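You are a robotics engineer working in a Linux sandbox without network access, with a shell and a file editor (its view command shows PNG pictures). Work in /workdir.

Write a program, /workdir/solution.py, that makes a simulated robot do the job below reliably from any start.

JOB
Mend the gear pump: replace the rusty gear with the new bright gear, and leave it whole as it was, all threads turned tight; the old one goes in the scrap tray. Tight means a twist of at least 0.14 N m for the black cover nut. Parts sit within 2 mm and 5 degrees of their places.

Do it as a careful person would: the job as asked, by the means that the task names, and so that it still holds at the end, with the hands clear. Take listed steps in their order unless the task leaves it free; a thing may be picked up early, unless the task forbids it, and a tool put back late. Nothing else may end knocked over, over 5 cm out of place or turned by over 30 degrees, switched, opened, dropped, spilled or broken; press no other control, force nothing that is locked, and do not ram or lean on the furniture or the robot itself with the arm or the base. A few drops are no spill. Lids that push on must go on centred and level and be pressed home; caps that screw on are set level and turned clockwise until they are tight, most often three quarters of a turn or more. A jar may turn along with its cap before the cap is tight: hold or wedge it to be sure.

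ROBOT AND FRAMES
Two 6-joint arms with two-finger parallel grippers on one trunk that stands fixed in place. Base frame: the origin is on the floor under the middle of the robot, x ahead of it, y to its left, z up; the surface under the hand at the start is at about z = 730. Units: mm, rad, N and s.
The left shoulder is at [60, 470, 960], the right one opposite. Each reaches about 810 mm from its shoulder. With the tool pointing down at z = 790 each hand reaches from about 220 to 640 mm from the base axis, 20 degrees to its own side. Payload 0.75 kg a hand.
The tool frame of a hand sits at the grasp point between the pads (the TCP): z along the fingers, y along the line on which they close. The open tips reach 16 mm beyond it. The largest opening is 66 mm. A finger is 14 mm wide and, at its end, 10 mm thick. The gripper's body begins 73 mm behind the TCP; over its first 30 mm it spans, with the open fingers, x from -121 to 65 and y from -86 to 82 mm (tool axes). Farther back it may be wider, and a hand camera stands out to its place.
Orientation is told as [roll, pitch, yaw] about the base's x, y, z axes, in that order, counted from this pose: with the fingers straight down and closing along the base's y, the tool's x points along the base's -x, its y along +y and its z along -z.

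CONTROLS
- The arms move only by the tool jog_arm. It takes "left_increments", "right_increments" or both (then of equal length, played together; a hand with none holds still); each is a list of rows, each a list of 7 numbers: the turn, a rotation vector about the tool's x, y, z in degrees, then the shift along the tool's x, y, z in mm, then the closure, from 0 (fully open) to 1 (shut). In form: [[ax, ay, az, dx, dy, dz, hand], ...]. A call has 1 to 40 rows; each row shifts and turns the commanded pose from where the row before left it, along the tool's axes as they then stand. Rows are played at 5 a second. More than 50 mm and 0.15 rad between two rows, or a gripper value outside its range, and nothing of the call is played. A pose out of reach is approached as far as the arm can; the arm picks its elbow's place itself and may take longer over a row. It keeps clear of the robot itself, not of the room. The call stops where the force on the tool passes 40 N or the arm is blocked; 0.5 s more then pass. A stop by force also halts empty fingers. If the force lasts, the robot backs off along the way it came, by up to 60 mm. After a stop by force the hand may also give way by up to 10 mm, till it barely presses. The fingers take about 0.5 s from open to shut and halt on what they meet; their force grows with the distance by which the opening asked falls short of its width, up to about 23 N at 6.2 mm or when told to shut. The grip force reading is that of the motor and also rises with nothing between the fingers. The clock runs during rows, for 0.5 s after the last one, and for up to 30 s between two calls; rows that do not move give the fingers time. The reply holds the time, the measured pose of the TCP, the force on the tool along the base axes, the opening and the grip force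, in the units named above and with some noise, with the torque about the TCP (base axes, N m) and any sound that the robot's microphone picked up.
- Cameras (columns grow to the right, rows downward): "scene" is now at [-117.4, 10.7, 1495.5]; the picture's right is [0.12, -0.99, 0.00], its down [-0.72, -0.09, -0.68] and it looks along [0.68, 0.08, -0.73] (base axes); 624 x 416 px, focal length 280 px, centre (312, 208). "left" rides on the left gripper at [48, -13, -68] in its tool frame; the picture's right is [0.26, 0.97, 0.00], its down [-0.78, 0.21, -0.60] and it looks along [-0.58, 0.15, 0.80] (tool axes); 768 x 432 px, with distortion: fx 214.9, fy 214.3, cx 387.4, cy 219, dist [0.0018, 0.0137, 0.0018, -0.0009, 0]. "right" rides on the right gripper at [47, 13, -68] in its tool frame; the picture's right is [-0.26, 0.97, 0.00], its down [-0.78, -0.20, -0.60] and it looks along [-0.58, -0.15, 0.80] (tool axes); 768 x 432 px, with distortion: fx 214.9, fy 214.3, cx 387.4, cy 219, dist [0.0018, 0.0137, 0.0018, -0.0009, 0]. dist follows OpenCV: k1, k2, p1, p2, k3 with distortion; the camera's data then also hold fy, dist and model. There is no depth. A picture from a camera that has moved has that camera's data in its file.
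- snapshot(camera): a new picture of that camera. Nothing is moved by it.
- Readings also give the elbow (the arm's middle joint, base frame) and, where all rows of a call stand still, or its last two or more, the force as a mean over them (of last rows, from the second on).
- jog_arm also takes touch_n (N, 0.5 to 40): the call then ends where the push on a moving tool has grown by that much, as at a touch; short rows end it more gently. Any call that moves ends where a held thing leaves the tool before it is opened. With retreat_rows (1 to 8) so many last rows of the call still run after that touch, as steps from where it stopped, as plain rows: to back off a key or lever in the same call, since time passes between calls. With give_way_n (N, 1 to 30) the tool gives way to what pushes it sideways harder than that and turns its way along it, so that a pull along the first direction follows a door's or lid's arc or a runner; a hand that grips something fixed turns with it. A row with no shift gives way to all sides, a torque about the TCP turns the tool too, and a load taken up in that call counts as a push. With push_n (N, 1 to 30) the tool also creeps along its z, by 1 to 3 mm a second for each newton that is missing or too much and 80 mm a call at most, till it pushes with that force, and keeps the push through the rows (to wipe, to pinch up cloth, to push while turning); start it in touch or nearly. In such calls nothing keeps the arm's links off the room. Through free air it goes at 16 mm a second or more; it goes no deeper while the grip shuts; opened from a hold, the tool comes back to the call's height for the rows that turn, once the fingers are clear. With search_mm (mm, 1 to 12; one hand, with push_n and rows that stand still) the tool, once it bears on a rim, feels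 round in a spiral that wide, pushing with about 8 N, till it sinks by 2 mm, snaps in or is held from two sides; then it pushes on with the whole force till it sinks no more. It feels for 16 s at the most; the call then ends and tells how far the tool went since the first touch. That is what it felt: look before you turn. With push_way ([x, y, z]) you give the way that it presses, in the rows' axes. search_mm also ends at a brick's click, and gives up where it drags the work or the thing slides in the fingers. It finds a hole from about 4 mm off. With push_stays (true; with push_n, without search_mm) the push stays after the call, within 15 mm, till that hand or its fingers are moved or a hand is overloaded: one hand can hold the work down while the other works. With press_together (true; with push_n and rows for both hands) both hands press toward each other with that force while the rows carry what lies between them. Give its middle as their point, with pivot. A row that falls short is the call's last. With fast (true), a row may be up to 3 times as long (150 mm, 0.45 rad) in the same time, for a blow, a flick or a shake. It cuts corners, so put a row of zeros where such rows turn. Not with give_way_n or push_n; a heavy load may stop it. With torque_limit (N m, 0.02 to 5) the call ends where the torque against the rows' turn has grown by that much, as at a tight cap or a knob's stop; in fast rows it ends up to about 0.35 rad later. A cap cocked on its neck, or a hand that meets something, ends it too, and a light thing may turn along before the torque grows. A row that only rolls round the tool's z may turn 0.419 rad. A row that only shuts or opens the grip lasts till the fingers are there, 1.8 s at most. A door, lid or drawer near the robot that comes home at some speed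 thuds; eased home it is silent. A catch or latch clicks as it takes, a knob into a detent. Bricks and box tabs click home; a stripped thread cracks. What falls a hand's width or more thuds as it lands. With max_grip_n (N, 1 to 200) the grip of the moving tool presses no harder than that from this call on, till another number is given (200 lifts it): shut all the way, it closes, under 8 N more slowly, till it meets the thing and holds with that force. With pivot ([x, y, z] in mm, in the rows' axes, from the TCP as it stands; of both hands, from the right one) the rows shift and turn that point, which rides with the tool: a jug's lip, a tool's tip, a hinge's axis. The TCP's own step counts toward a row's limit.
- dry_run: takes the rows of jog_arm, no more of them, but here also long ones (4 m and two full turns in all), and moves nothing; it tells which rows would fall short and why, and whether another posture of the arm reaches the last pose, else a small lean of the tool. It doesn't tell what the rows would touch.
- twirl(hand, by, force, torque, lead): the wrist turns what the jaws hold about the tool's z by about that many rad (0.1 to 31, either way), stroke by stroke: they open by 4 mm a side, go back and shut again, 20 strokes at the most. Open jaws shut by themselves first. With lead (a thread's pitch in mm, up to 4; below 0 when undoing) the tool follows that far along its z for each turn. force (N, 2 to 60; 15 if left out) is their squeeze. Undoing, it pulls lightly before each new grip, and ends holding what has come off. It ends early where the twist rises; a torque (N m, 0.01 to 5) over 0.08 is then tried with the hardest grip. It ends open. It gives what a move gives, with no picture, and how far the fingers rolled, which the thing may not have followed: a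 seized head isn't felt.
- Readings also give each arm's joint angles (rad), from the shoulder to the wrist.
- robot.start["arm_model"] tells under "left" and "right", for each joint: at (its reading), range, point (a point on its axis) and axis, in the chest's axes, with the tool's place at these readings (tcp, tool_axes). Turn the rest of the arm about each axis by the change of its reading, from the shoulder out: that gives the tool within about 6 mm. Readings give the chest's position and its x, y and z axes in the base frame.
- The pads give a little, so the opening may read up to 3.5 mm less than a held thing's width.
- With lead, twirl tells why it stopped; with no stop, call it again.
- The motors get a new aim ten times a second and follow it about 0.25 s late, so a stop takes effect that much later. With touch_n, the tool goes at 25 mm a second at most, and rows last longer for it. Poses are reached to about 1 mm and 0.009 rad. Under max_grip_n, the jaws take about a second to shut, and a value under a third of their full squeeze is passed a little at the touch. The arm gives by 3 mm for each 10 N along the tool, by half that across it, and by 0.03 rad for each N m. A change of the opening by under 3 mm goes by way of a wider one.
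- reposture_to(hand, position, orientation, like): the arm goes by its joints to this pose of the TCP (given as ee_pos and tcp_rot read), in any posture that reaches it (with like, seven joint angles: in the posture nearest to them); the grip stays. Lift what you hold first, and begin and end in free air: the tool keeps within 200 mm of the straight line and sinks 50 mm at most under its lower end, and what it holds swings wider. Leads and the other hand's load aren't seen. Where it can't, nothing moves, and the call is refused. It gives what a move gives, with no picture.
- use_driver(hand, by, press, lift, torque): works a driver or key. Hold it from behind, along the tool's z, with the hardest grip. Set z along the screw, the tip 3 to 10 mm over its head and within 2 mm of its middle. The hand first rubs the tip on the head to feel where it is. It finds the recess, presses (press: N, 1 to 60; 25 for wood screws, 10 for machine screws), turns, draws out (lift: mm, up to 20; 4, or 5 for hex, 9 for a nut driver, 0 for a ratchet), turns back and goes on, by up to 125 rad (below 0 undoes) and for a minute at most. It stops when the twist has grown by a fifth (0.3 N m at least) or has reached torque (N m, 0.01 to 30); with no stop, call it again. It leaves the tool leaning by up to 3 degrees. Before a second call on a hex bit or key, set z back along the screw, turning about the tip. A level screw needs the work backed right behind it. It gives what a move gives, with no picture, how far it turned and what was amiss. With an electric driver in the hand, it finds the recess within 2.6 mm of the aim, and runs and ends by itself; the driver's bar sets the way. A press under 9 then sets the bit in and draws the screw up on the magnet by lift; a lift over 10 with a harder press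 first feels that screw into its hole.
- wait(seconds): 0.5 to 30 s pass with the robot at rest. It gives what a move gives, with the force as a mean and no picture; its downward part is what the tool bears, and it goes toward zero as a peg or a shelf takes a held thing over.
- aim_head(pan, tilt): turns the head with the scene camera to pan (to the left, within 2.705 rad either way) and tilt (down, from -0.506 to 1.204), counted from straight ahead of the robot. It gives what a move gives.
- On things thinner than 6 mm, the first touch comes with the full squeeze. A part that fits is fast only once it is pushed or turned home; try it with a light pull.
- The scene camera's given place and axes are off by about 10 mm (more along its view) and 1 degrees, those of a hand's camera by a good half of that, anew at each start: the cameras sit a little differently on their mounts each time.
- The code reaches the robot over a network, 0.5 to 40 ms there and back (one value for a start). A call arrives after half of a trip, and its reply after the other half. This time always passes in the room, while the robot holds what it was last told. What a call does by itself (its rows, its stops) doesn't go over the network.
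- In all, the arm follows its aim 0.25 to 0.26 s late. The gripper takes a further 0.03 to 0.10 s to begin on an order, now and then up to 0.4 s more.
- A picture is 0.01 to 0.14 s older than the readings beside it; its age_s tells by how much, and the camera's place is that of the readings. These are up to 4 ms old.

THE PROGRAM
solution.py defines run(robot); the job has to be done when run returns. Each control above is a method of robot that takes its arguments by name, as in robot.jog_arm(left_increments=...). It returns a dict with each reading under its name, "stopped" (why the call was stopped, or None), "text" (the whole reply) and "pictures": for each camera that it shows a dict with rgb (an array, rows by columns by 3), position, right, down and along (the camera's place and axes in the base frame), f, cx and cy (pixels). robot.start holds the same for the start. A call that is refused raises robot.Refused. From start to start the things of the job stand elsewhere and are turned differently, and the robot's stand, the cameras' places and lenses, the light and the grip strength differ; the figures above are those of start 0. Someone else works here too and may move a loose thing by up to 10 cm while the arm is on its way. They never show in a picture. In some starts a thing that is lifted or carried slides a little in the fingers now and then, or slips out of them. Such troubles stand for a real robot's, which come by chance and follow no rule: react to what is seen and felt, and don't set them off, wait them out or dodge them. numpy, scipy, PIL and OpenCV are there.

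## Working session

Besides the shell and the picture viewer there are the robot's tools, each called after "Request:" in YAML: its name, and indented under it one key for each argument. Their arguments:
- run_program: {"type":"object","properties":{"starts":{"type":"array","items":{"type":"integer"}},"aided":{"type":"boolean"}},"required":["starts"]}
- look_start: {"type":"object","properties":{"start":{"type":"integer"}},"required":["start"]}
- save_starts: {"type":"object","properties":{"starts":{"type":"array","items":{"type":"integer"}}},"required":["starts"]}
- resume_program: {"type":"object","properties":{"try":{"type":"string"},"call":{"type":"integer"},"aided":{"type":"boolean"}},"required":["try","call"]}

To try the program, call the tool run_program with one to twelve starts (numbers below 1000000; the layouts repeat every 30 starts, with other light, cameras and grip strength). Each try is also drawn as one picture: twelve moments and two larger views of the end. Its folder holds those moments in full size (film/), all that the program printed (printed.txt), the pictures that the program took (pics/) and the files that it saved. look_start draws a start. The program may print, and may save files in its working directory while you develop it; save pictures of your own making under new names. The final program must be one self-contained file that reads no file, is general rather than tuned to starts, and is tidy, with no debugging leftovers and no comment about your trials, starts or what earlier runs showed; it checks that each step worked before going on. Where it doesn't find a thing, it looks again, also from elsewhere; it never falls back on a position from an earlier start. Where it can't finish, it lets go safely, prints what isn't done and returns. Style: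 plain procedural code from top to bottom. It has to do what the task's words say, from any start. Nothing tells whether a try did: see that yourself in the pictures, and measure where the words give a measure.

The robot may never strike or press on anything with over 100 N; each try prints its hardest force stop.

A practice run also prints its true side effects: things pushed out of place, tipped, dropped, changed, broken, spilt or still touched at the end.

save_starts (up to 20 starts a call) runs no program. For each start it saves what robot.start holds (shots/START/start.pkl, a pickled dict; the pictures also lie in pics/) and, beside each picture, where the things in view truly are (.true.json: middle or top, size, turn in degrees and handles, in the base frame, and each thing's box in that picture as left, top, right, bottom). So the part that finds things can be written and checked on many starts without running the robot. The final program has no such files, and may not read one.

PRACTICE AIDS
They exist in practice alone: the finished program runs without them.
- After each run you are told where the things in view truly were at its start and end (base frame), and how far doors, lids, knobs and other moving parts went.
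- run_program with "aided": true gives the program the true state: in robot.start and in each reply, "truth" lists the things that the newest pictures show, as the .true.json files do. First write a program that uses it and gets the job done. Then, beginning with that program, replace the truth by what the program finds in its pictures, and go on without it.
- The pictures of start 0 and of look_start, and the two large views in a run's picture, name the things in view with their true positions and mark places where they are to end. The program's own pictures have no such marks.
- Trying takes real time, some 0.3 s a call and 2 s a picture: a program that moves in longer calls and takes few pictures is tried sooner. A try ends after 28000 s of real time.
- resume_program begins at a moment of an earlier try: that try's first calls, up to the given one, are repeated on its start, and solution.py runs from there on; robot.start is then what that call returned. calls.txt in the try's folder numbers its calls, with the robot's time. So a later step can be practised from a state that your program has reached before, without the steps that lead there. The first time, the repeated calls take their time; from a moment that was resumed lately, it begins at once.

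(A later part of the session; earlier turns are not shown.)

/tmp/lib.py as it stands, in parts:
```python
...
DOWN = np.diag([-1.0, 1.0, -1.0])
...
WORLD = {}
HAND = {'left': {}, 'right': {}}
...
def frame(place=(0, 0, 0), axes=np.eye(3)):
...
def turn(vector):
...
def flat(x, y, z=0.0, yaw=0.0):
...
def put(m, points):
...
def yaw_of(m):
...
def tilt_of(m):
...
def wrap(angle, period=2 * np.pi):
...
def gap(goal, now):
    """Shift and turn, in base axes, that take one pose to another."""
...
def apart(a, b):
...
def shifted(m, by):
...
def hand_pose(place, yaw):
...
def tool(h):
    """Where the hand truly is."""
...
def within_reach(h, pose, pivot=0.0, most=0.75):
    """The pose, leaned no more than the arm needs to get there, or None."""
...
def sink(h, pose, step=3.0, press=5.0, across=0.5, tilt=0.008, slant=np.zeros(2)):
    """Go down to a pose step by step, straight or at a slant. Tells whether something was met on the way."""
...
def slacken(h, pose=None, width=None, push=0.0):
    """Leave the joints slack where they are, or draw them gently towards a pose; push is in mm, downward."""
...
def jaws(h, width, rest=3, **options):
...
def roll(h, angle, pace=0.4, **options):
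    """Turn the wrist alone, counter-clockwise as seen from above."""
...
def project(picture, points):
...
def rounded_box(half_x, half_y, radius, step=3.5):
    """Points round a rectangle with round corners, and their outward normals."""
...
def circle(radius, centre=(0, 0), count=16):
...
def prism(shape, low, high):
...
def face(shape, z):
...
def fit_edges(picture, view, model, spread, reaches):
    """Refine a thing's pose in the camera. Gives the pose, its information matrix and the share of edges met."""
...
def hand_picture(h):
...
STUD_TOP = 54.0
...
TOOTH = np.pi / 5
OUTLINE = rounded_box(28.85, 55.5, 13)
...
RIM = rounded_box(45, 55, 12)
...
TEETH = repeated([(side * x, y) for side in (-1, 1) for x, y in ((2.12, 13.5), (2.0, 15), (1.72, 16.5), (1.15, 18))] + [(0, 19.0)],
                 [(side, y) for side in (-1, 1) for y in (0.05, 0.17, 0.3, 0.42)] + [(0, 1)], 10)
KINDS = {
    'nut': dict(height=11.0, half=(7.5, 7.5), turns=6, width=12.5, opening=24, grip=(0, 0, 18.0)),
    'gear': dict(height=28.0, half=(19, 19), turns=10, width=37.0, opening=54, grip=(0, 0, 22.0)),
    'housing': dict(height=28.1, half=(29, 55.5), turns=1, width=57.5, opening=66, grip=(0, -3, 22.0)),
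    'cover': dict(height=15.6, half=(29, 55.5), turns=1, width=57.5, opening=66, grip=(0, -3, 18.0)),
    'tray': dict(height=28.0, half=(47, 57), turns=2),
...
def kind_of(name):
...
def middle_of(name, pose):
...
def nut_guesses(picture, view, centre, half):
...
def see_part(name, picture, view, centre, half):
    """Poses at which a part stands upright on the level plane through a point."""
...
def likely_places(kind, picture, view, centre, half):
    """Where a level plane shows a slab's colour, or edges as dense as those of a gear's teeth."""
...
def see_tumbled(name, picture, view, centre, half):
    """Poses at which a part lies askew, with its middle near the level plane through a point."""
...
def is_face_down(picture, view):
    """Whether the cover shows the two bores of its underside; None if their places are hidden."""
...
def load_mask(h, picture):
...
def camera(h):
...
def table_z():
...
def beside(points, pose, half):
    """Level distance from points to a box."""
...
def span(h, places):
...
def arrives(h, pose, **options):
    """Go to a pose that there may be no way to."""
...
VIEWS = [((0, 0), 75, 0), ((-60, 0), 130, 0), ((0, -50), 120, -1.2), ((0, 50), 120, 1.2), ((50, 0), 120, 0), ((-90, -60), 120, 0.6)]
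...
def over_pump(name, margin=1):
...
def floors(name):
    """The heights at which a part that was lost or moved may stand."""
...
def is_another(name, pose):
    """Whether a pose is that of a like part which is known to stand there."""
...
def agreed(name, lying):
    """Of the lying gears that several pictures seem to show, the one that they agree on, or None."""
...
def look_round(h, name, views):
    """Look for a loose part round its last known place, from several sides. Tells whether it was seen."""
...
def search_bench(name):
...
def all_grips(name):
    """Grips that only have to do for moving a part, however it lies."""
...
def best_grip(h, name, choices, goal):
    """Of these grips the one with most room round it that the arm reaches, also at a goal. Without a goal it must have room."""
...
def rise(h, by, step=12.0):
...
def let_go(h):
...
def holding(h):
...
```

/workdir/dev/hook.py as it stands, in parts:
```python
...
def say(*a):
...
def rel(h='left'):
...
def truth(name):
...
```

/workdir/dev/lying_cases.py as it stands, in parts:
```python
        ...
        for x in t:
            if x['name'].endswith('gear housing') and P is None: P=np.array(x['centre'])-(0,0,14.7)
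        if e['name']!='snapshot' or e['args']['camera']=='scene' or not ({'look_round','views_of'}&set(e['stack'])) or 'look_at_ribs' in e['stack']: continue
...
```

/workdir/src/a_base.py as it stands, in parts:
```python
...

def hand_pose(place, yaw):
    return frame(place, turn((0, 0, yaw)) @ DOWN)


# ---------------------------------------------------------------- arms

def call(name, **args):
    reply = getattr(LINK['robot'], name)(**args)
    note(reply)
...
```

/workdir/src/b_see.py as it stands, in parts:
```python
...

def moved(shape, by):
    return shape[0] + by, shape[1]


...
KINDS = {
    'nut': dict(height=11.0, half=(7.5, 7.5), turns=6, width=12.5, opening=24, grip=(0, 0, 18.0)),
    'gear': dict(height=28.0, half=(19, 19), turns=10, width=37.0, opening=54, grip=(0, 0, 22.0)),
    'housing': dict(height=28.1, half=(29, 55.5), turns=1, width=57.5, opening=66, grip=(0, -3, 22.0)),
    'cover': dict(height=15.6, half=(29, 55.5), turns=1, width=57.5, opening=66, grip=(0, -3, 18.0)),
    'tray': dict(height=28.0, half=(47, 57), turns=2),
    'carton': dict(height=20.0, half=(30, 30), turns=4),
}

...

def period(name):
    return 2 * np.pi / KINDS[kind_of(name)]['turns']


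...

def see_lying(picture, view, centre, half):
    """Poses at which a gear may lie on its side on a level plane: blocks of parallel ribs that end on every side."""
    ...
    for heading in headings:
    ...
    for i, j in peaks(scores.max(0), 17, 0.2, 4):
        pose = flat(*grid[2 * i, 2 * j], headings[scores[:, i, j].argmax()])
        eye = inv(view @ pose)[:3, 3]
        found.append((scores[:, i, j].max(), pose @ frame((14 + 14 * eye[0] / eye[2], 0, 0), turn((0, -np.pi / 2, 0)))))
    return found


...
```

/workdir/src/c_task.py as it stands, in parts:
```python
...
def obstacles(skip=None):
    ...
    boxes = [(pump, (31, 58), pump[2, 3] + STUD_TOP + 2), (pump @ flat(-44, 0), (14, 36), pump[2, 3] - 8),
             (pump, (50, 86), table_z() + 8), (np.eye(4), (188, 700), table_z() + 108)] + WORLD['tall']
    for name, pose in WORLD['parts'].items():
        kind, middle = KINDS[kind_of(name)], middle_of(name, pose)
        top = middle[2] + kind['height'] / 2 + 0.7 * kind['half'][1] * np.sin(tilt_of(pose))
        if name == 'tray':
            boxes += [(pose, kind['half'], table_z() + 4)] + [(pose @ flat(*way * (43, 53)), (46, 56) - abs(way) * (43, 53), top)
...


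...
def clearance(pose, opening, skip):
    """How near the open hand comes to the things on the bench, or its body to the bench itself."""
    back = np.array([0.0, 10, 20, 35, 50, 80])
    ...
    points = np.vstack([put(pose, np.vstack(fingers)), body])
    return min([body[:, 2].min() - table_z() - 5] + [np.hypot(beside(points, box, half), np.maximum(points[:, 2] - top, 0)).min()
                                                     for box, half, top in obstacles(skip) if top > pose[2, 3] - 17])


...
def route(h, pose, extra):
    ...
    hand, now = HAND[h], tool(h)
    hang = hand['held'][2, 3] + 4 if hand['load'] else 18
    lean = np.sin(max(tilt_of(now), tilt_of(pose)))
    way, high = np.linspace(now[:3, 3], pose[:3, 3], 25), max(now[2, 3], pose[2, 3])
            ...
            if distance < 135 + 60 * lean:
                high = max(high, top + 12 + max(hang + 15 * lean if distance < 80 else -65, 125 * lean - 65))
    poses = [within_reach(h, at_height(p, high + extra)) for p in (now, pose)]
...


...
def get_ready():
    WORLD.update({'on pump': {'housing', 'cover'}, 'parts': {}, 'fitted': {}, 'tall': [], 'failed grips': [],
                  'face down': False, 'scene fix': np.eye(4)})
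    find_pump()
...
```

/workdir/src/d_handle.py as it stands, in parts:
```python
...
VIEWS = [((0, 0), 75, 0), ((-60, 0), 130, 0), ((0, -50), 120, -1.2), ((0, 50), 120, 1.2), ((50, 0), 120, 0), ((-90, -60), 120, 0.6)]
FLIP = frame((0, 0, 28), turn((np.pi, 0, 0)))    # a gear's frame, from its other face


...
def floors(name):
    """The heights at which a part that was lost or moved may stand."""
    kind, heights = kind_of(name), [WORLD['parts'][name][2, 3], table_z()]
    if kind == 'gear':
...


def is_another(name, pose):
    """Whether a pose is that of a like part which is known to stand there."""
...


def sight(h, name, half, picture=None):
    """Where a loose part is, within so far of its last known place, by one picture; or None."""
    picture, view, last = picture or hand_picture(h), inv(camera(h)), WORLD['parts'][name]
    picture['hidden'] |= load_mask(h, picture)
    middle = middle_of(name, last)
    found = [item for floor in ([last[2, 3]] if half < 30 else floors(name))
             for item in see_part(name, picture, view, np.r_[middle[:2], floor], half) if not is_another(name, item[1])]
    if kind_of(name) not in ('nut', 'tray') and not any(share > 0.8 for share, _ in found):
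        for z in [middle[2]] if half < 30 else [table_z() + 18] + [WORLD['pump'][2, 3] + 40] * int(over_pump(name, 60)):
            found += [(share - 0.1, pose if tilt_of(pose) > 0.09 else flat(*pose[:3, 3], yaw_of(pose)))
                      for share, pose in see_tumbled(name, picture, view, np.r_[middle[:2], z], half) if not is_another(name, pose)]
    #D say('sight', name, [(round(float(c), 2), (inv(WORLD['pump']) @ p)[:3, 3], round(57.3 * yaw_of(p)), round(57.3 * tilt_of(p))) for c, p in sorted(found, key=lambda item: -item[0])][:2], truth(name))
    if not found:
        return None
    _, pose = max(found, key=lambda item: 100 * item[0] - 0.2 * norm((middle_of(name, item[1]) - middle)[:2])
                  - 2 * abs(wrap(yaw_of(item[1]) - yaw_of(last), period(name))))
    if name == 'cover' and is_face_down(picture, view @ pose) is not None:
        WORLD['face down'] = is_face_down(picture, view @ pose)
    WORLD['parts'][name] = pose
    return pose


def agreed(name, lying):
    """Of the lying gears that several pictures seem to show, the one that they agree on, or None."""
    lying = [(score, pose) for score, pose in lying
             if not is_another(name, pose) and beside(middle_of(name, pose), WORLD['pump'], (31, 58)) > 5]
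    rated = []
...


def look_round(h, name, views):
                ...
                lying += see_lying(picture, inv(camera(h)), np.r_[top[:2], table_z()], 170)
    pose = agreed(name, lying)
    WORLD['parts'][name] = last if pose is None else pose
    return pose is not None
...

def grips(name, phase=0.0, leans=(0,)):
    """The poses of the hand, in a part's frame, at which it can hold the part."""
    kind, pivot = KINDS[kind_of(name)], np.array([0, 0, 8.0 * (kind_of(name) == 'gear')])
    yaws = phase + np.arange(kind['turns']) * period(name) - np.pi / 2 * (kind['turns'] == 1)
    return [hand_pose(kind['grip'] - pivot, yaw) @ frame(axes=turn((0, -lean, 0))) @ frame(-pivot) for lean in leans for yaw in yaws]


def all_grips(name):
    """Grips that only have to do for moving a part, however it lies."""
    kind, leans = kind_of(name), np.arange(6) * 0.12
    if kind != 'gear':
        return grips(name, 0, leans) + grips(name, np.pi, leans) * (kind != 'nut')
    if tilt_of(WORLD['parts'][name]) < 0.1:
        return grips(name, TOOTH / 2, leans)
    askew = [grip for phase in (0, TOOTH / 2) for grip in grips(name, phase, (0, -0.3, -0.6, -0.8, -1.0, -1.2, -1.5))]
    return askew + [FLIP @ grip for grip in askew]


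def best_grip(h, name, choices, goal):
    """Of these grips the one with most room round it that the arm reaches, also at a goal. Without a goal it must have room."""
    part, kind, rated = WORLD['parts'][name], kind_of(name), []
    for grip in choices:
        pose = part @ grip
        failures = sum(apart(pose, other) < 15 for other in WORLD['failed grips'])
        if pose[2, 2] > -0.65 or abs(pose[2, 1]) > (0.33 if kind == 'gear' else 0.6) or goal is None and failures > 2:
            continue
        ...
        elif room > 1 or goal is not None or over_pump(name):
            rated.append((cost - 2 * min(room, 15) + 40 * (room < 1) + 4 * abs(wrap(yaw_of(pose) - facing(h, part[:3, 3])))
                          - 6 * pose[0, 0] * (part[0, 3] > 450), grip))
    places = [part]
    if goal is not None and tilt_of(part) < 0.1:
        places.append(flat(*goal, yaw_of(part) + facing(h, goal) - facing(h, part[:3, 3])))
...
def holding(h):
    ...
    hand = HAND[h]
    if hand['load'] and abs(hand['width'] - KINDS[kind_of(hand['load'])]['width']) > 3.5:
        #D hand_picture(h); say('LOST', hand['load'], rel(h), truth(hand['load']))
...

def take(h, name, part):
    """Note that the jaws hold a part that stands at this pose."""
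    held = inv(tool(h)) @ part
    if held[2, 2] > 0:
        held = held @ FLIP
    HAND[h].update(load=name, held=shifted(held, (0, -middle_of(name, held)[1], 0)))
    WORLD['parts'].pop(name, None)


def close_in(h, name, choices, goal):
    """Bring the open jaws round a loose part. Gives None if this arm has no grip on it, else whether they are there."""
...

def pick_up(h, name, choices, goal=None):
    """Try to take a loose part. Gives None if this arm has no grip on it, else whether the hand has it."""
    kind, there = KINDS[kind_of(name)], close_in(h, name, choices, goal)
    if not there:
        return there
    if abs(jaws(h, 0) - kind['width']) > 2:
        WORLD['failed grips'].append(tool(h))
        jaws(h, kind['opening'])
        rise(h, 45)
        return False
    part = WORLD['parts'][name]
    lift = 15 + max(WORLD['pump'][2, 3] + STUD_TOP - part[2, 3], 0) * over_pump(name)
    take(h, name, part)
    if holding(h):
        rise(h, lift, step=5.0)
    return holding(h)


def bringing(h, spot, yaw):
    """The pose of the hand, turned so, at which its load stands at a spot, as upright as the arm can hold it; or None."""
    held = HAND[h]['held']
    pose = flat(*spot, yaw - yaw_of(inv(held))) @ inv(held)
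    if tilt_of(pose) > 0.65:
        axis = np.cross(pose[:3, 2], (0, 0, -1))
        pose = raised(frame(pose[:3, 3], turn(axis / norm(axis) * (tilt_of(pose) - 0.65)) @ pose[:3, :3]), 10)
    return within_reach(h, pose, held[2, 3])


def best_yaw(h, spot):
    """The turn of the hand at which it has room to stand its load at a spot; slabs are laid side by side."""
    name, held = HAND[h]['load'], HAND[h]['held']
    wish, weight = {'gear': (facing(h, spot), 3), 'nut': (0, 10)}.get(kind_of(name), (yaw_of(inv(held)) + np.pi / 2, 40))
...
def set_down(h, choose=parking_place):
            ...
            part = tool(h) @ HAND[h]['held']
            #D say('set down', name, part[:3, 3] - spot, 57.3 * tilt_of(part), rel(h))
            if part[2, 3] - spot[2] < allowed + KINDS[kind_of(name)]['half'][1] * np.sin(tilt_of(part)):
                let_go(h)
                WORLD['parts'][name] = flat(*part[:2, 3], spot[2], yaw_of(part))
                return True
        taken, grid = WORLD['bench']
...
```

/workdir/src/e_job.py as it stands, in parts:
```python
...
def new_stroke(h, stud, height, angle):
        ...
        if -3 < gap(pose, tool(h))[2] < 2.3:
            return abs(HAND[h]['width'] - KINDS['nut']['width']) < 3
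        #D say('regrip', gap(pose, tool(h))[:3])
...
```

```bash
cd /workdir; python - <<'EOF'
import sys; sys.path.insert(0,'/workdir/dev'); from rl import *
from numpy.linalg import inv
S=lib(); S.say=lambda *a:None; S.truth=lambda n:''
L=load('030_start209'); e=[e for e in L if e['name']=='snapshot' and e['n']==332][0]; pic(S,e)
n='third nut'; part=S.WORLD['parts'][n]; print((inv(S.WORLD['pump'])@part)[:3,3], {k:(inv(S.WORLD['pump'])@v)[:3,3] for k,v in S.WORLD['parts'].items()})
for g in S.all_grips(n):
    p=part@g; print(round(np.degrees(S.yaw_of(p))),round(S.tilt_of(p),2),round(S.clearance(p,24,n),1),end=' | ')
print()
for b,h,t in S.obstacles(n): print((inv(S.WORLD['pump'])@b)[:2,3],h,round(t-S.WORLD['pump'][2,3]))
EOF
grep -n "def clearance" -B3 -A10 src/c_task.py >/dev/null; ls start0/pics; python - <<'EOF'
import cv2,numpy as np,glob
fs=sorted(glob.glob('/workdir/runs/030_start209/film/*'));print(fs[-3:])
EOF
```

```text
[-68.38  17.32 -47.49] {'tray': array([-150.06, -148.31,  -47.3 ]), 'carton': array([   6.16, -206.75,  -47.3 ]), 'new gear': array([-146.13,  -39.37,  -47.3 ]), 'first nut': array([-123.18,   86.1 ,  -47.3 ]), 'second nut': array([-85.12,  86.34, -47.3 ]), 'third nut': array([-68.38,  17.32, -47.49])}
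58 0.0 0.0 | 118 0.0 0.0 | 178 0.0 0.0 | -122 0.0 0.0 | -62 0.0 0.0 | -2 0.0 0.0 | 58 0.12 0.0 | 118 0.12 0.0 | 178 0.12 0.0 | -122 0.12 0.0 | -62 0.12 0.0 | -2 0.12 0.0 | 58 0.24 0.0 | 118 0.24 0.0 | 178 0.24 0.0 | -122 0.24 0.0 | -62 0.24 0.0 | -2 0.24 0.0 | 58 0.36 0.0 | 118 0.36 0.0 | 178 0.36 0.0 | -122 0.36 0.0 | -62 0.36 0.0 | -2 0.36 0.0 | 58 0.48 0.0 | 118 0.48 0.0 | 178 0.48 0.0 | -122 0.48 0.0 | -62 0.48 0.0 | -2 0.48 0.0 | 58 0.6 0.0 | 118 0.6 0.0 | 178 0.6 0.0 | -122 0.6 0.0 | -62 0.6 0.0 | -2 0.6 0.0 | 
[ 0. -0.] (31, 58) 56
[-44.  -0.] (14, 36) -8
[ 0. -0.] (50, 86) -39
[-419.89 -120.66] (188, 700) 61
[ 79.45 155.16] (22, 22) 103
[ -10.14 -489.67] [141.  133.5] 78
[-115.72 -585.03] [18.  19.5] 78
[-112.23 -504.05] [18.  28.5] 78
[ -76.9  -369.26] [16.5 13.5] 78
[-106.61  416.94] [30.  40.5] 78
[ 41.96 428.03] [76.5 28.5] 78
[-150.06 -148.31] (47, 57) -43
[-107.06 -148.57] [ 3. 56.] -19
[-149.73  -95.31] [46.  3.] -19
[-193.06 -148.05] [ 3. 56.] -19
[-150.38 -201.31] [46.  3.] -19
[   6.16 -206.75] (30, 30) -27
[-146.13  -39.37] (19, 19) -19
[-123.18   86.1 ] (7.5, 7.5) -36
[-85.12  86.34] (7.5, 7.5) -36
000_left.json
000_left.png
000_right.json
000_right.png
000_scene.json
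000_scene.png
['/workdir/runs/030_start209/film/09_458s.png', '/workdir/runs/030_start209/film/10_603s.png', '/workdir/runs/030_start209/film/11_645s.png']
```

```bash
cd /workdir; cp -r src /tmp/src_030; cat > /tmp/p.py <<'EOF'
import sys; sys.path.insert(0,'/workdir/dev'); from ed import *
# ---- b_see
sub('b_see',"""    'nut': dict(height=11.0, half=(7.5, 7.5), turns=6, width=12.5, opening=24, grip=(0, 0, 18.0)),
    'gear': dict(height=28.0, half=(19, 19), turns=10, width=37.0, opening=54, grip=(0, 0, 22.0)),
    'housing': dict(height=28.1, half=(29, 55.5), turns=1, width=57.5, opening=66, grip=(0, -3, 22.0)),
    'cover': dict(height=15.6, half=(29, 55.5), turns=1, width=57.5, opening=66, grip=(0, -3, 18.0)),
    'tray': dict(height=28.0, half=(47, 57), turns=2),
    'carton': dict(height=20.0, half=(30, 30), turns=4),
""","""    'nut': dict(shape=circle(7.5, count=6), height=11.0, half=(7.5, 7.5), turns=6, opening=24, grip=(0, 0, 18.0), pads=11),
    'gear': dict(shape=TEETH, height=28.0, half=(19, 19), turns=10, opening=54, grip=(0, 0, 22.0), pads=8),
    'housing': dict(shape=OUTLINE, height=28.1, half=(29, 55.5), turns=1, opening=66, grip=(0, -3, 22.0), pads=0),
    'cover': dict(shape=OUTLINE, height=15.6, half=(29, 55.5), turns=1, opening=66, grip=(0, -3, 18.0), pads=0),
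    'tray': dict(shape=RIM, height=28.0, half=(47, 57), turns=2),
    'carton': dict(shape=rounded_box(28, 28, 2), height=20.0, half=(30, 30), turns=4),
""")
sub('b_see',"""def period(name):""",'''def corners_of(name, pose):
    kind = KINDS[kind_of(name)]
    return put(pose, prism(kind['shape'], 0, kind['height']))


def foot_of(name, pose):
    """The point under a part's middle, at the height of its lowest corner."""
    return np.r_[middle_of(name, pose)[:2], corners_of(name, pose)[:, 2].min()]


def flip(name):
    """A part's frame as taken from its other face."""
    return frame((0, 0, KINDS[kind_of(name)]['height']), turn((0, np.pi, 0)))


def on_side(name):
    """The pose of a part that lies on its side at the origin, with its faces towards x and -x."""
    pose = frame(axes=turn((0, -np.pi / 2, 0)) @ turn((0, 0, np.pi / 6 * (kind_of(name) == 'nut'))))
    return shifted(pose, -foot_of(name, pose))


def period(name):''')
sub('b_see',"""def moved(shape, by):""",'''def hull(corners, view):
    """Outline of a convex thing from any side: points, tangents and outward directions."""
    seen = put(view, corners)
    ring = corners[cv2.convexHull(np.float32(seen[:, :2] / np.maximum(seen[:, 2:], 1)), returnPoints=False)[:, 0]]
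    sides, step = np.roll(ring, -1, axis=0) - ring, np.ptp(corners, axis=0).sum() / 30
    marks = [(k, share) for k, side in enumerate(sides) for count in [int(norm(side) / step + 0.7)]
             for share in (np.arange(count) + 1) / (count + 1)]
    points = np.array([ring[k] + share * sides[k] for k, share in marks])
    return points, np.array([sides[k] / norm(sides[k]) for k, _ in marks]), points - corners.mean(0)


def moved(shape, by):''')
sub('b_see',"""def see_lying(picture""",'''def see_on_side(name, picture, view, centre, half):
    """Poses at which a nut or a slab lies on its side on the level plane through a point."""
    kind, corners, found = kind_of(name), corners_of(name, on_side(name)), []
    if kind == 'nut':
        places, reaches = [pose[:3, 3] for _, pose in nut_guesses(picture, view, centre, half)[::4]], (4, 2, 2)
    else:
        places, reaches = likely_places(kind, picture, view, centre + (0, 0, 29), half), (16, 10, 6, 4, 2, 2)

    def model(view):
        return [({'nut': 'dark', 'housing': 'blue', 'cover': 'gold'}[kind], hull(corners, view), picture['hidden'])]

    for place in places:
        for heading in np.arange(12) * np.pi / 12:
            seen, _, share = fit_edges(picture, view @ flat(*place[:2], centre[2], heading), model,
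                                       np.array([10, 10, 0.5, 0.004, 0.004, 0.3]), reaches)
            pose = inv(view) @ seen
            if share > 0.8:
                found.append((share, flat(*pose[:3, 3], yaw_of(pose)) @ on_side(name)))
    return found


def see_lying(picture''')
sub('b_see',"""        pose = flat(*grid[2 * i, 2 * j], headings[scores[:, i, j].argmax()])
        eye = inv(view @ pose)[:3, 3]
        found.append((scores[:, i, j].max(), pose @ frame((14 + 14 * eye[0] / eye[2], 0, 0), turn((0, -np.pi / 2, 0)))))
""","""        pose = flat(*grid[2 * i, 2 * j], headings[scores[:, i, j].argmax()])
        eye = inv(view @ pose)[:3, 3]
        found.append((scores[:, i, j].max(), pose @ flat(14 * eye[0] / eye[2], 0, -19) @ on_side('gear')))
""")
# ---- c_task
sub('c_task',"(np.eye(4), (188, 700), table_z() + 108)]","(np.eye(4), (188, 700), table_z() + 122)]")
sub('c_task',"""        top = middle[2] + kind['height'] / 2 + 0.7 * kind['half'][1] * np.sin(tilt_of(pose))
""","""        top = corners_of(name, pose)[:, 2].max()
""")
sub('c_task',"""    return min([body[:, 2].min() - table_z() - 5] + [np.hypot(beside(points, box, half), np.maximum(points[:, 2] - top, 0)).min()
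                                                     for box, half, top in obstacles(skip) if top > pose[2, 3] - 17])
""","""    gaps = np.vstack([np.c_[abs(put(inv(box), points)[:, :2]) - half, points[:, 2] - top]
                      for box, half, top in obstacles(skip) if top > pose[2, 3] - 17] + [(99, 99, 99)])
    return min(body[:, 2].min() - table_z() - 5, (norm(np.maximum(gaps, 0), axis=1) + np.minimum(gaps.max(1), 0)).min())
""")
sub('c_task',"How near the open hand comes to the things on the bench, or its body to the bench itself.","How near the open hand comes to the things on the bench, or its body to the bench itself; below 0 where it is in them.")
sub('c_task',"""    hang = hand['held'][2, 3] + 4 if hand['load'] else 18
""","""    hang, girth = 18, 69
    if hand['load']:
        hang = max(hang - 4, *(p[2, 3] - foot_of(hand['load'], p @ hand['held'])[2] for p in (now, pose))) + 4
        girth = max(girth, norm(corners_of(hand['load'], hand['held'])[:, :2], axis=1).max() + 20)
""")
sub('c_task',"if distance < 80 else -65","if distance < girth else -65")
sub('c_task',"""'failed grips': [],
                  'face down': False, 'scene fix'""","""'failed grips': [],
                  'missed at': np.zeros(3), 'scene fix'""")
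# ---- d_handle
sub('d_handle',"FLIP = frame((0, 0, 28), turn((np.pi, 0, 0)))    # a gear's frame, from its other face\n","")
sub('d_handle',"[WORLD['parts'][name][2, 3], table_z()]","[foot_of(name, WORLD['parts'][name])[2], table_z()]")
fun('d_handle','is_another','''
def may_be(name, pose):
    """Whether a part can be at a pose: not in the air, not where a like part stands, and a nut not in another part's hole."""
    kind, foot = kind_of(name), foot_of(name, pose)
    for key, other in {**WORLD['parts'], **WORLD['fitted']}.items():
        if key != name and kind_of(key) == kind and norm((middle_of(key, other) - foot)[:2]) < KINDS[kind]['half'][0] + 3.5:
            return False
        if kind == 'nut' and key in WORLD['parts'] and kind_of(key) in ('gear', 'housing', 'cover'):
            if beside(foot, other, KINDS[kind_of(key)]['half']) < 1 and foot[2] < table_z() + 10:
                return False
    return foot[2] < table_z() + 32 or beside(foot, WORLD['pump'], (31, 58)) < 30
''')
fun('d_handle','sight','''
def sight(h, name, half, picture=None):
    """Where a loose part is, within so far of its last known place, by one picture; or None."""
    picture, view, last = picture or hand_picture(h), inv(camera(h)), WORLD['parts'][name]
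    picture['hidden'] |= load_mask(h, picture)
    kind, middle = kind_of(name), middle_of(name, last)
    found = [item for floor in floors(name)[:1 if half < 30 else None]
             for item in see_part(name, picture, view, np.r_[middle[:2], floor], half) if may_be(name, item[1])]
    if kind != 'tray' and not any(share > 0.8 for share, _ in found):
        askew = [] if kind == 'gear' else see_on_side(name, picture, view, np.r_[middle[:2], table_z()], half)
        for z in [middle[2]] if half < 30 else [table_z() + 18] + [WORLD['pump'][2, 3] + 40] * int(over_pump(name, 60)):
            askew += [] if kind == 'nut' else see_tumbled(name, picture, view, np.r_[middle[:2], z], half)
        found += [(share - 0.1, pose if tilt_of(pose) > 0.09 else flat(*pose[:3, 3], yaw_of(pose)))
                  for share, pose in askew if may_be(name, pose)]
    #D say('sight', name, [(round(float(c), 2), put(inv(WORLD['pump']), middle_of(name, p)), round(57.3 * yaw_of(p)), round(57.3 * tilt_of(p))) for c, p in sorted(found, key=lambda item: -item[0])][:2], truth(name))
    if not found:
        return None
    _, pose = max(found, key=lambda item: 100 * item[0] - 0.2 * norm((middle_of(name, item[1]) - middle)[:2])
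                  - 2 * abs(wrap(yaw_of(item[1]) - yaw_of(last), period(name))))
    if name == 'cover' and tilt_of(pose) < 1.2:
        face_down = is_face_down(picture, view @ pose)
        if face_down or face_down is None and last[2, 2] < -0.4:
            pose = pose @ flip(name)
    WORLD['parts'][name] = pose
    return pose
''')
sub('d_handle',"if not is_another(name, pose) and beside","if may_be(name, pose) and beside")
sub('d_handle',"""    pose = agreed(name, lying)
""","""    pose = agreed(name, lying) if lying else None
""")
fun('d_handle','grips','''
def grips(name, phase=0.0, leans=(0,)):
    """The poses of the hand, in a part's frame, at which it can hold the part."""
    kind = KINDS[kind_of(name)]
    pads = np.array([0.0, 0.0, kind['pads']])
    yaws = phase + np.arange(kind['turns']) * period(name) - np.pi / 2 * (kind['turns'] == 1)
    return [hand_pose(kind['grip'] - pads, yaw) @ pitch(lean) @ frame(-pads) for lean in leans for yaw in yaws]
''')
sub('a_base',"""def hand_pose(place, yaw):
    return frame(place, turn((0, 0, yaw)) @ DOWN)
""",'''def hand_pose(place, yaw):
    return frame(place, turn((0, 0, yaw)) @ DOWN)


def pitch(lean):
    """A lean of the hand towards its camera's side."""
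    return frame(axes=turn((0, -lean, 0)))
''')
fun('d_handle','all_grips','''
def all_grips(name):
    """Grips that only have to do for moving a part, and for righting it if it lies on its side or face down."""
    part, leans = WORLD['parts'][name], np.arange(6) * 0.12
    if kind_of(name) in ('nut', 'gear'):
        if tilt_of(part) < 0.1:
            return grips(name, TOOTH / 2 * (kind_of(name) == 'gear'), leans)
        askew = [grip for phase in (0, period(name) / 2) for grip in grips(name, phase, (0, -0.3, -0.6, -0.8, -1.0, -1.2, -1.5))]
        return askew + [flip(name) @ grip for grip in askew]
    if tilt_of(part) > 1.2:
        return [inv(on_side(name)) @ hand_pose((0, 0, 58), yaw) @ pitch(lean) for yaw in (-np.pi / 2, np.pi / 2) for lean in leans[:3]]
    if part[2, 2] < 0:
        return [flip(name) @ flat(0, 0, 0, end) @ flat(0, -33) @ grips(name, 0, [-0.62])[0] for end in (0, np.pi)]
    return grips(name, 0, leans) + grips(name, np.pi, leans)
''')
sub('d_handle',"abs(pose[2, 1]) > (0.33 if kind == 'gear' else 0.6)","abs(pose[2, 1]) > (0.33 if kind in ('nut', 'gear') else 0.6)")
sub('d_handle',"cost - 2 * min(room, 15) + 40 * (room < 1) +","cost - 2 * min(room, 15) + (40 - 3 * room) * (room < 1) +")
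sub('d_handle',"if goal is not None and tilt_of(part) < 0.1:","if goal is not None and part[2, 2] > 0.995:")
sub('d_handle',"abs(hand['width'] - KINDS[kind_of(hand['load'])]['width']) > 3.5","abs(hand['width'] - hand['load width']) > 3.5")
fun('d_handle','take','''
def take(h, name, part):
    """Note that the jaws hold a part that is at this pose. Only the cover has two unlike faces."""
    held = inv(tool(h)) @ part
    if held[2, 2] > 0 and name != 'cover':
        held = held @ flip(name)
    HAND[h].update({'load': name, 'held': shifted(held, (0, -middle_of(name, held)[1], 0)), 'load width': HAND[h]['width']})
    WORLD['parts'].pop(name, None)
''')
fun('d_handle','close_in','''
def close_in(h, name, grip, choices):
    """Bring the open jaws round a loose part. Tells whether they are there."""
    kind, part = KINDS[kind_of(name)], WORLD['parts'][name]
    planned, middle = part @ grip, middle_of(name, part)
    slant = -planned[2, 1] * planned[:2, 1] / (1 - planned[2, 1] ** 2)
    top = max(corners_of(name, part)[:, 2].max(), (WORLD['pump'][2, 3] + STUD_TOP - 10) * over_pump(name))
    if not arrives(h, shifted(planned, np.r_[slant, 1] * (top + 30 - planned[2, 3])), width=kind['opening'], step=20):
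        WORLD['failed grips'].append(planned)
        return False
    near = sight(h, name, 25)
    if near is None and norm(middle - WORLD['missed at']) > 6:    # it is gone, unless a new look shows it here again
        WORLD['missed at'] = middle
        return False
    pose = planned if near is None else min((near @ other for other in choices), key=lambda other: apart(other, planned))
    if norm(gap(pose, planned)[:2]) > 8 or apart(pose, planned) > 25:
        return False
    sink(h, pose, across=0.7, slant=slant)
    #D say('at grip', name, gap(pose, tool(h)) * U, rel(h))
    slacken(h)
    if gap(pose, tool(h))[2] > -min(0.4 * kind['height'], 7):
        return True
    WORLD['failed grips'].append(pose)
    rise(h, 45)
    return False
''')
fun('d_handle','pick_up','''
def pick_up(h, name, choices, goal=None):
    """Try to take a loose part. Gives None if this arm has no grip on it, else whether the hand has it."""
    if span(h, WORLD['parts'][name][:3, 3]) > 760:
        return None
    if not look_round(h, name, VIEWS):
        search_bench(name)
        return False
    grip = best_grip(h, name, choices, goal)
    if grip is None:
        return None
    if not close_in(h, name, grip, choices):
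        return False
    if not -3 < jaws(h, 0) - np.ptp(corners_of(name, inv(grip))[:, 1]) < 1.7:
        #D say('bad width', HAND[h]['width'], np.ptp(corners_of(name, inv(grip))[:, 1]))
        WORLD['failed grips'].append(tool(h))
        jaws(h, KINDS[kind_of(name)]['opening'])
        rise(h, 45)
        return False
    part = WORLD['parts'][name]
    lift = 15 + max(WORLD['pump'][2, 3] + STUD_TOP - foot_of(name, part)[2], 0) * over_pump(name)
    take(h, name, part)
    if holding(h):
        rise(h, lift, step=5.0)
    return holding(h)
''')
fun('d_handle','bringing','''
def bringing(h, spot, yaw):
    """The pose of the hand, turned so, at which its load stands at a spot, or will tip upright once let go; or None."""
    held = HAND[h]['held']
    pose = flat(*spot, yaw - yaw_of(inv(held))) @ inv(held)
    lean = np.arccos(np.clip(-pose[2, 2], -1, 1))
    most = 1.3 if lean > 2 else 0.65
    if lean > most:
        axis = np.cross(pose[:3, 2], (0, 0, -1))
        pose = frame(axes=turn(axis / norm(axis) * (lean - most)) @ pose[:3, :3])
        pose = shifted(pose, spot - foot_of(HAND[h]['load'], pose @ held))
    return within_reach(h, pose, held[2, 3])
''')
sub('d_handle',"""            #D say('set down', name, part[:3, 3] - spot, 57.3 * tilt_of(part), rel(h))
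            if part[2, 3] - spot[2] < allowed + KINDS[kind_of(name)]['half'][1] * np.sin(tilt_of(part)):
                let_go(h)
                WORLD['parts'][name] = flat(*part[:2, 3], spot[2], yaw_of(part))
""","""            #D say('set down', name, foot_of(name, part) - spot, 57.3 * tilt_of(part), rel(h))
            if foot_of(name, part)[2] < spot[2] + allowed:
                let_go(h)
                WORLD['parts'][name] = flat(*foot_of(name, part)[:2], spot[2], yaw_of(part))
""")
sub('e_job',"abs(HAND[h]['width'] - KINDS['nut']['width']) < 3","abs(HAND[h]['width'] - 12.5) < 3")
EOF
python /tmp/p.py; grep -n "\['width'\]" src/*.py | grep KINDS; grep -n "FLIP\|is_another\|face down" src/*.py
cat > dev/side.py <<'EOF'
import sys,time; sys.path.insert(0,'/workdir/dev'); from rl import *
from numpy.linalg import inv,norm
S=lib(); S.truth=lambda n:''; out=[]; S.say=lambda *a:out.append(a)
for r,name,a,b in (('030_start207','housing',588,650),('030_start208','third nut',334,400),('030_start212','third nut',332,400)):
    L=load(r); P=[np.array(x['centre'])-(0,0,14.7) for x in L[0]['reply']['truth'] if x['name'].endswith('gear housing')][0]
    for e in L:
        if e['name']!='snapshot' or not a<=e['n']<=b or e['args']['camera']=='scene': continue
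        p=pic(S,e); h=e['args']['camera']; T=[(np.array(x['centre'])-P,x['yaw']) for x in e['reply']['truth'] if x['name'].endswith(name.split()[-1]) and x.get('tilt',0)==90]
        t0=time.time(); f=S.see_on_side(name,p,inv(S.camera(h)),np.r_[S.tool(h)[:2,3],S.table_z()],190)
        f=[x for x in f if S.may_be(name,x[1])]
        u=S.project(p,S.put(inv(S.camera(h))@S.WORLD['pump'],T[0][0])).round() if T else ''
        print(r[9:],e['n'],T,u,'%.1fs'%(time.time()-t0),[(round(float(s),2),S.put(inv(S.WORLD['pump']),S.middle_of(name,q)).round().tolist(),round(np.degrees(np.arctan2(q[1,2],q[0,2]))%180)) for s,q in sorted(f,key=lambda x:-x[0])[:3]])
EOF
python dev/side.py | cut -c1-260
```

```text
src/d_handle.py:123:    """Grips that only have to do for moving a part, and for righting it if it lies on its side or face down."""
207 591 [(array([-197. ,   32. ,  -18.3]), -112.0)] [ 435. -663.] 0.1s []
207 593 [(array([-197. ,   32. ,  -18.3]), -112.0)] [379. -55.] 0.1s []
207 595 [(array([-197. ,   32. ,  -18.3]), -112.0)] [ 131. -137.] 1.0s []
207 597 [(array([-197. ,   32. ,  -18.3]), -112.0)] [631. -49.] 1.3s []
207 599 [(array([-197. ,   32. ,  -18.3]), -112.0)] [  535. -1614.] 1.3s []
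207 601 [(array([-197. ,   32. ,  -18.3]), -112.0)] [469. 106.] 2.4s []
207 603 [(array([-197. ,   32. ,  -18.3]), -112.0)] [357. 102.] 2.0s []
207 605 [(array([-197. ,   32. ,  -18.3]), -112.0)] [311.  12.] 2.5s []
207 607 [(array([-197. ,   32. ,  -18.3]), -112.0)] [475.   4.] 1.5s []
207 609 [(array([-197. ,   32. ,  -18.3]), -112.0)] [  547. -1383.] 1.3s []
207 611 [(array([-197. ,   32. ,  -18.3]), -112.0)] [ -888. -1161.] 1.0s []
207 613 [(array([-197. ,   32. ,  -18.3]), -112.0)] [ 985. -168.] 0.1s []
207 615 [(array([-197. ,   32. ,  -18.3]), -112.0)] [104.  23.] 1.2s []
207 617 [(array([-197. ,   32. ,  -18.3]), -112.0)] [245. 198.] 1.1s []
207 619 [(array([-197. ,   32. ,  -18.3]), -112.0)] [  821. -3383.] 0.1s []
207 621 [(array([-197. ,   32. ,  -18.3]), -112.0)] [533. 151.] 1.0s []
207 623 [(array([-197. ,   32. ,  -18.3]), -112.0)] [  910. -2311.] 0.1s []
207 625 [(array([-197. ,   32. ,  -18.3]), -112.0)] [453. 213.] 1.0s []
207 627 [(array([-197. ,   32. ,  -18.3]), -112.0)] [ -936. -2346.] 0.1s []
207 629 [(array([-197. ,   32. ,  -18.3]), -112.0)] [-31.  38.] 0.1s []
207 631 [(array([-197. ,   32. ,  -18.3]), -112.0)] [ 4310. -4812.] 0.1s []
207 635 [(array([-197. ,   32. ,  -18.3]), -112.0)] [ 1250. -2527.] 2.1s []
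207 637 [(array([-197. ,   32. ,  -18.3]), -112.0)] [-2883. -3273.] 1.0s []
207 639 [(array([-197. ,   32. ,  -18.3]), -112.0)] [1118. -122.] 1.6s []
207 641 [(array([-197. ,   32. ,  -18.3]), -112.0)] [1208. -222.] 0.1s []
207 643 [(array([-197. ,   32. ,  -18.3]), -112.0)] [9.69e+09 1.06e+11] 2.0s []
207 645 [(array([-197. ,   32. ,  -18.3]), -112.0)] [554. 268.] 1.1s []
207 647 [(array([-197. ,   32. ,  -18.3]), -112.0)] [ 6611. -7276.] 1.0s []
207 649 [(array([-197. ,   32. ,  -18.3]), -112.0)] [4.83e+10 8.58e+10] 1.9s []
208 337 []  1.1s []
208 339 []  0.9s []
208 341 []  0.2s []
208 343 [(array([-227. ,  -20. ,  -41.3]), 164.0)] [697. -69.] 1.6s []
208 345 []  0.5s []
208 347 [(array([-227. ,  -20. ,  -41.3]), 164.0)] [501.  90.] 0.5s []
208 349 [(array([-227. ,  -20. ,  -41.3]), 164.0)] [310.  38.] 1.3s []
208 351 [(array([-227. ,  -20. ,  -41.3]), 164.0)] [252.  65.] 0.9s []
208 353 []  1.1s []
208 355 []  0.2s []
208 357 []  1.6s []
208 359 []  0.9s []
208 361 []  0.2s []
208 363 []  0.2s []
208 365 []  0.2s []
208 367 []  1.6s []
208 369 []  0.2s []
208 371 []  0.5s []
208 373 []  0.6s []
208 375 []  0.2s []
208 377 []  0.6s []
208 379 []  0.2s []
208 381 []  0.7s []
208 383 []  0.1s []
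208 385 []  1.0s []
208 387 []  0.8s []
208 389 []  0.2s []
208 391 []  0.1s []
208 393 []  0.2s []
208 395 [(array([-227. ,  -20. ,  -41.3]), 164.0)] [-26.  85.] 1.0s []
208 397 []  0.1s []
208 399 []  0.1s []
212 335 [(array([-40. , 221. , -41.3]), 100.0)] [567. 191.] 1.0s [(1.0, [-40.0, 222.0, -41.0], 7), (1.0, [-40.0, 222.0, -41.0], 7), (1.0, [-40.0, 222.0, -41.0], 7)]
212 337 [(array([-40. , 221. , -41.3]), 100.0)] [525. 227.] 1.5s []
212 339 []  0.4s []
212 341 [(array([-40. , 221. , -41.3]), 100.0)] [395. 247.] 2.5s [(1.0, [-39.0, 221.0, -41.0], 6), (1.0, [-39.0, 221.0, -41.0], 6), (1.0, [-39.0, 221.0, -41.0], 6)]
212 343 [(array([-40. , 221. , -41.3]), 100.0)] [608. 142.] 0.7s [(0.96, [-40.0, 222.0, -41.0], 8), (0.96, [-40.0, 222.0, -41.0], 8), (0.96, [-40.0, 222.0, -41.0], 8)]
212 345 [(array([-40. , 221. , -41.3]), 100.0)] [444. 300.] 0.6s []
212 347 []  1.4s []
212 349 []  0.7s []
212 351 [(array([-40. , 221. , -41.3]), 100.0)] [326. 240.] 1.6s [(1.0, [-38.0, 221.0, -41.0], 9), (1.0, [-38.0, 221.0, -41.0], 13), (1.0, [-38.0, 221.0, -41.0], 15)]
212 353 [(array([-40. , 221. , -41.3]), 100.0)] [578. 140.] 0.6s [(1.0, [-40.0, 221.0, -41.0], 9), (1.0, [-40.0, 221.0, -41.0], 9), (1.0, [-40.0, 221.0, -41.0], 9)]
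212 355 []  0.1s []
212 357 []  0.5s []
212 359 []  0.2s []
212 361 []  0.4s []
212 363 []  0.6s []
212 365 []  0.1s []
212 367 []  1.3s []
212 369 []  0.6s []
212 371 []  0.2s []
212 373 []  1.2s []
212 375 []  0.1s []
212 377 []  0.9s []
212 379 []  0.1s []
212 381 []  0.9s []
212 383 []  0.6s []
212 385 []  0.1s []
212 387 []  0.5s []
212 389 []  0.1s []
212 391 []  0.9s []
212 393 []  0.1s []
212 395 []  0.5s []
212 397 []  0.6s []
212 399 []  0.1s []
```

```bash
cd /workdir; ls; ls dev src runs | head -120; wc -l src/*
```

```text
dev
pics
runs
shots
solution.py
src
start0
dev:
build.py
digest.py
e1.py
e10.py
e11.py
e12.py
e13.py
e14.py
e15.py
e16.py
e17.py
e18.py
e19.py
e2.py
e20.py
e3.py
e4.py
e5.py
e6.py
e7.py
e8.py
e9.py
ed.py
fing.py
fing2.py
full.py
hook.py
kin.py
lib0.py
lying.py
lying_cases.py
mont.py
plan30.py
pump1.py
pump2.py
rl.py
side.py
tumbled.py
vis.py

runs:
002_start1
004_start0
005_start0
006_start0
006_start1
006_start2
007_start0
008_start0
008_start1
009_start0
009_start1
010_start0
011_start0
012_start0
013_start0
014_start0
015_start0
016_start0
017_start1
018_start0
019_start0
019_start1
019_start16
019_start2
019_start25
019_start3
019_start4
019_start9
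020_start1
020_start2
021_start1
021_start2
021_start4
021_start9
022_start12
022_start16
022_start19
022_start2
022_start25
022_start3
023_start1
023_start10
023_start13
023_start21
023_start5
023_start7
024_start12
024_start16
024_start2
024_start25
024_start3
024_start9
025_start100
025_start103
025_start109
025_start111
026_start104
026_start105
026_start107
026_start109
026_start110
026_start111
027_start130
027_start131
027_start134
027_start137
027_start138
027_start140
028_start200
028_start201
028_start203
028_start204
029_start200
029_start203
029_start205
029_start206
030_start207
030_start208
  366 src/a_base.py
  649 src/b_see.py
  244 src/c_task.py
  340 src/d_handle.py
  402 src/e_job.py
 2001 total
```

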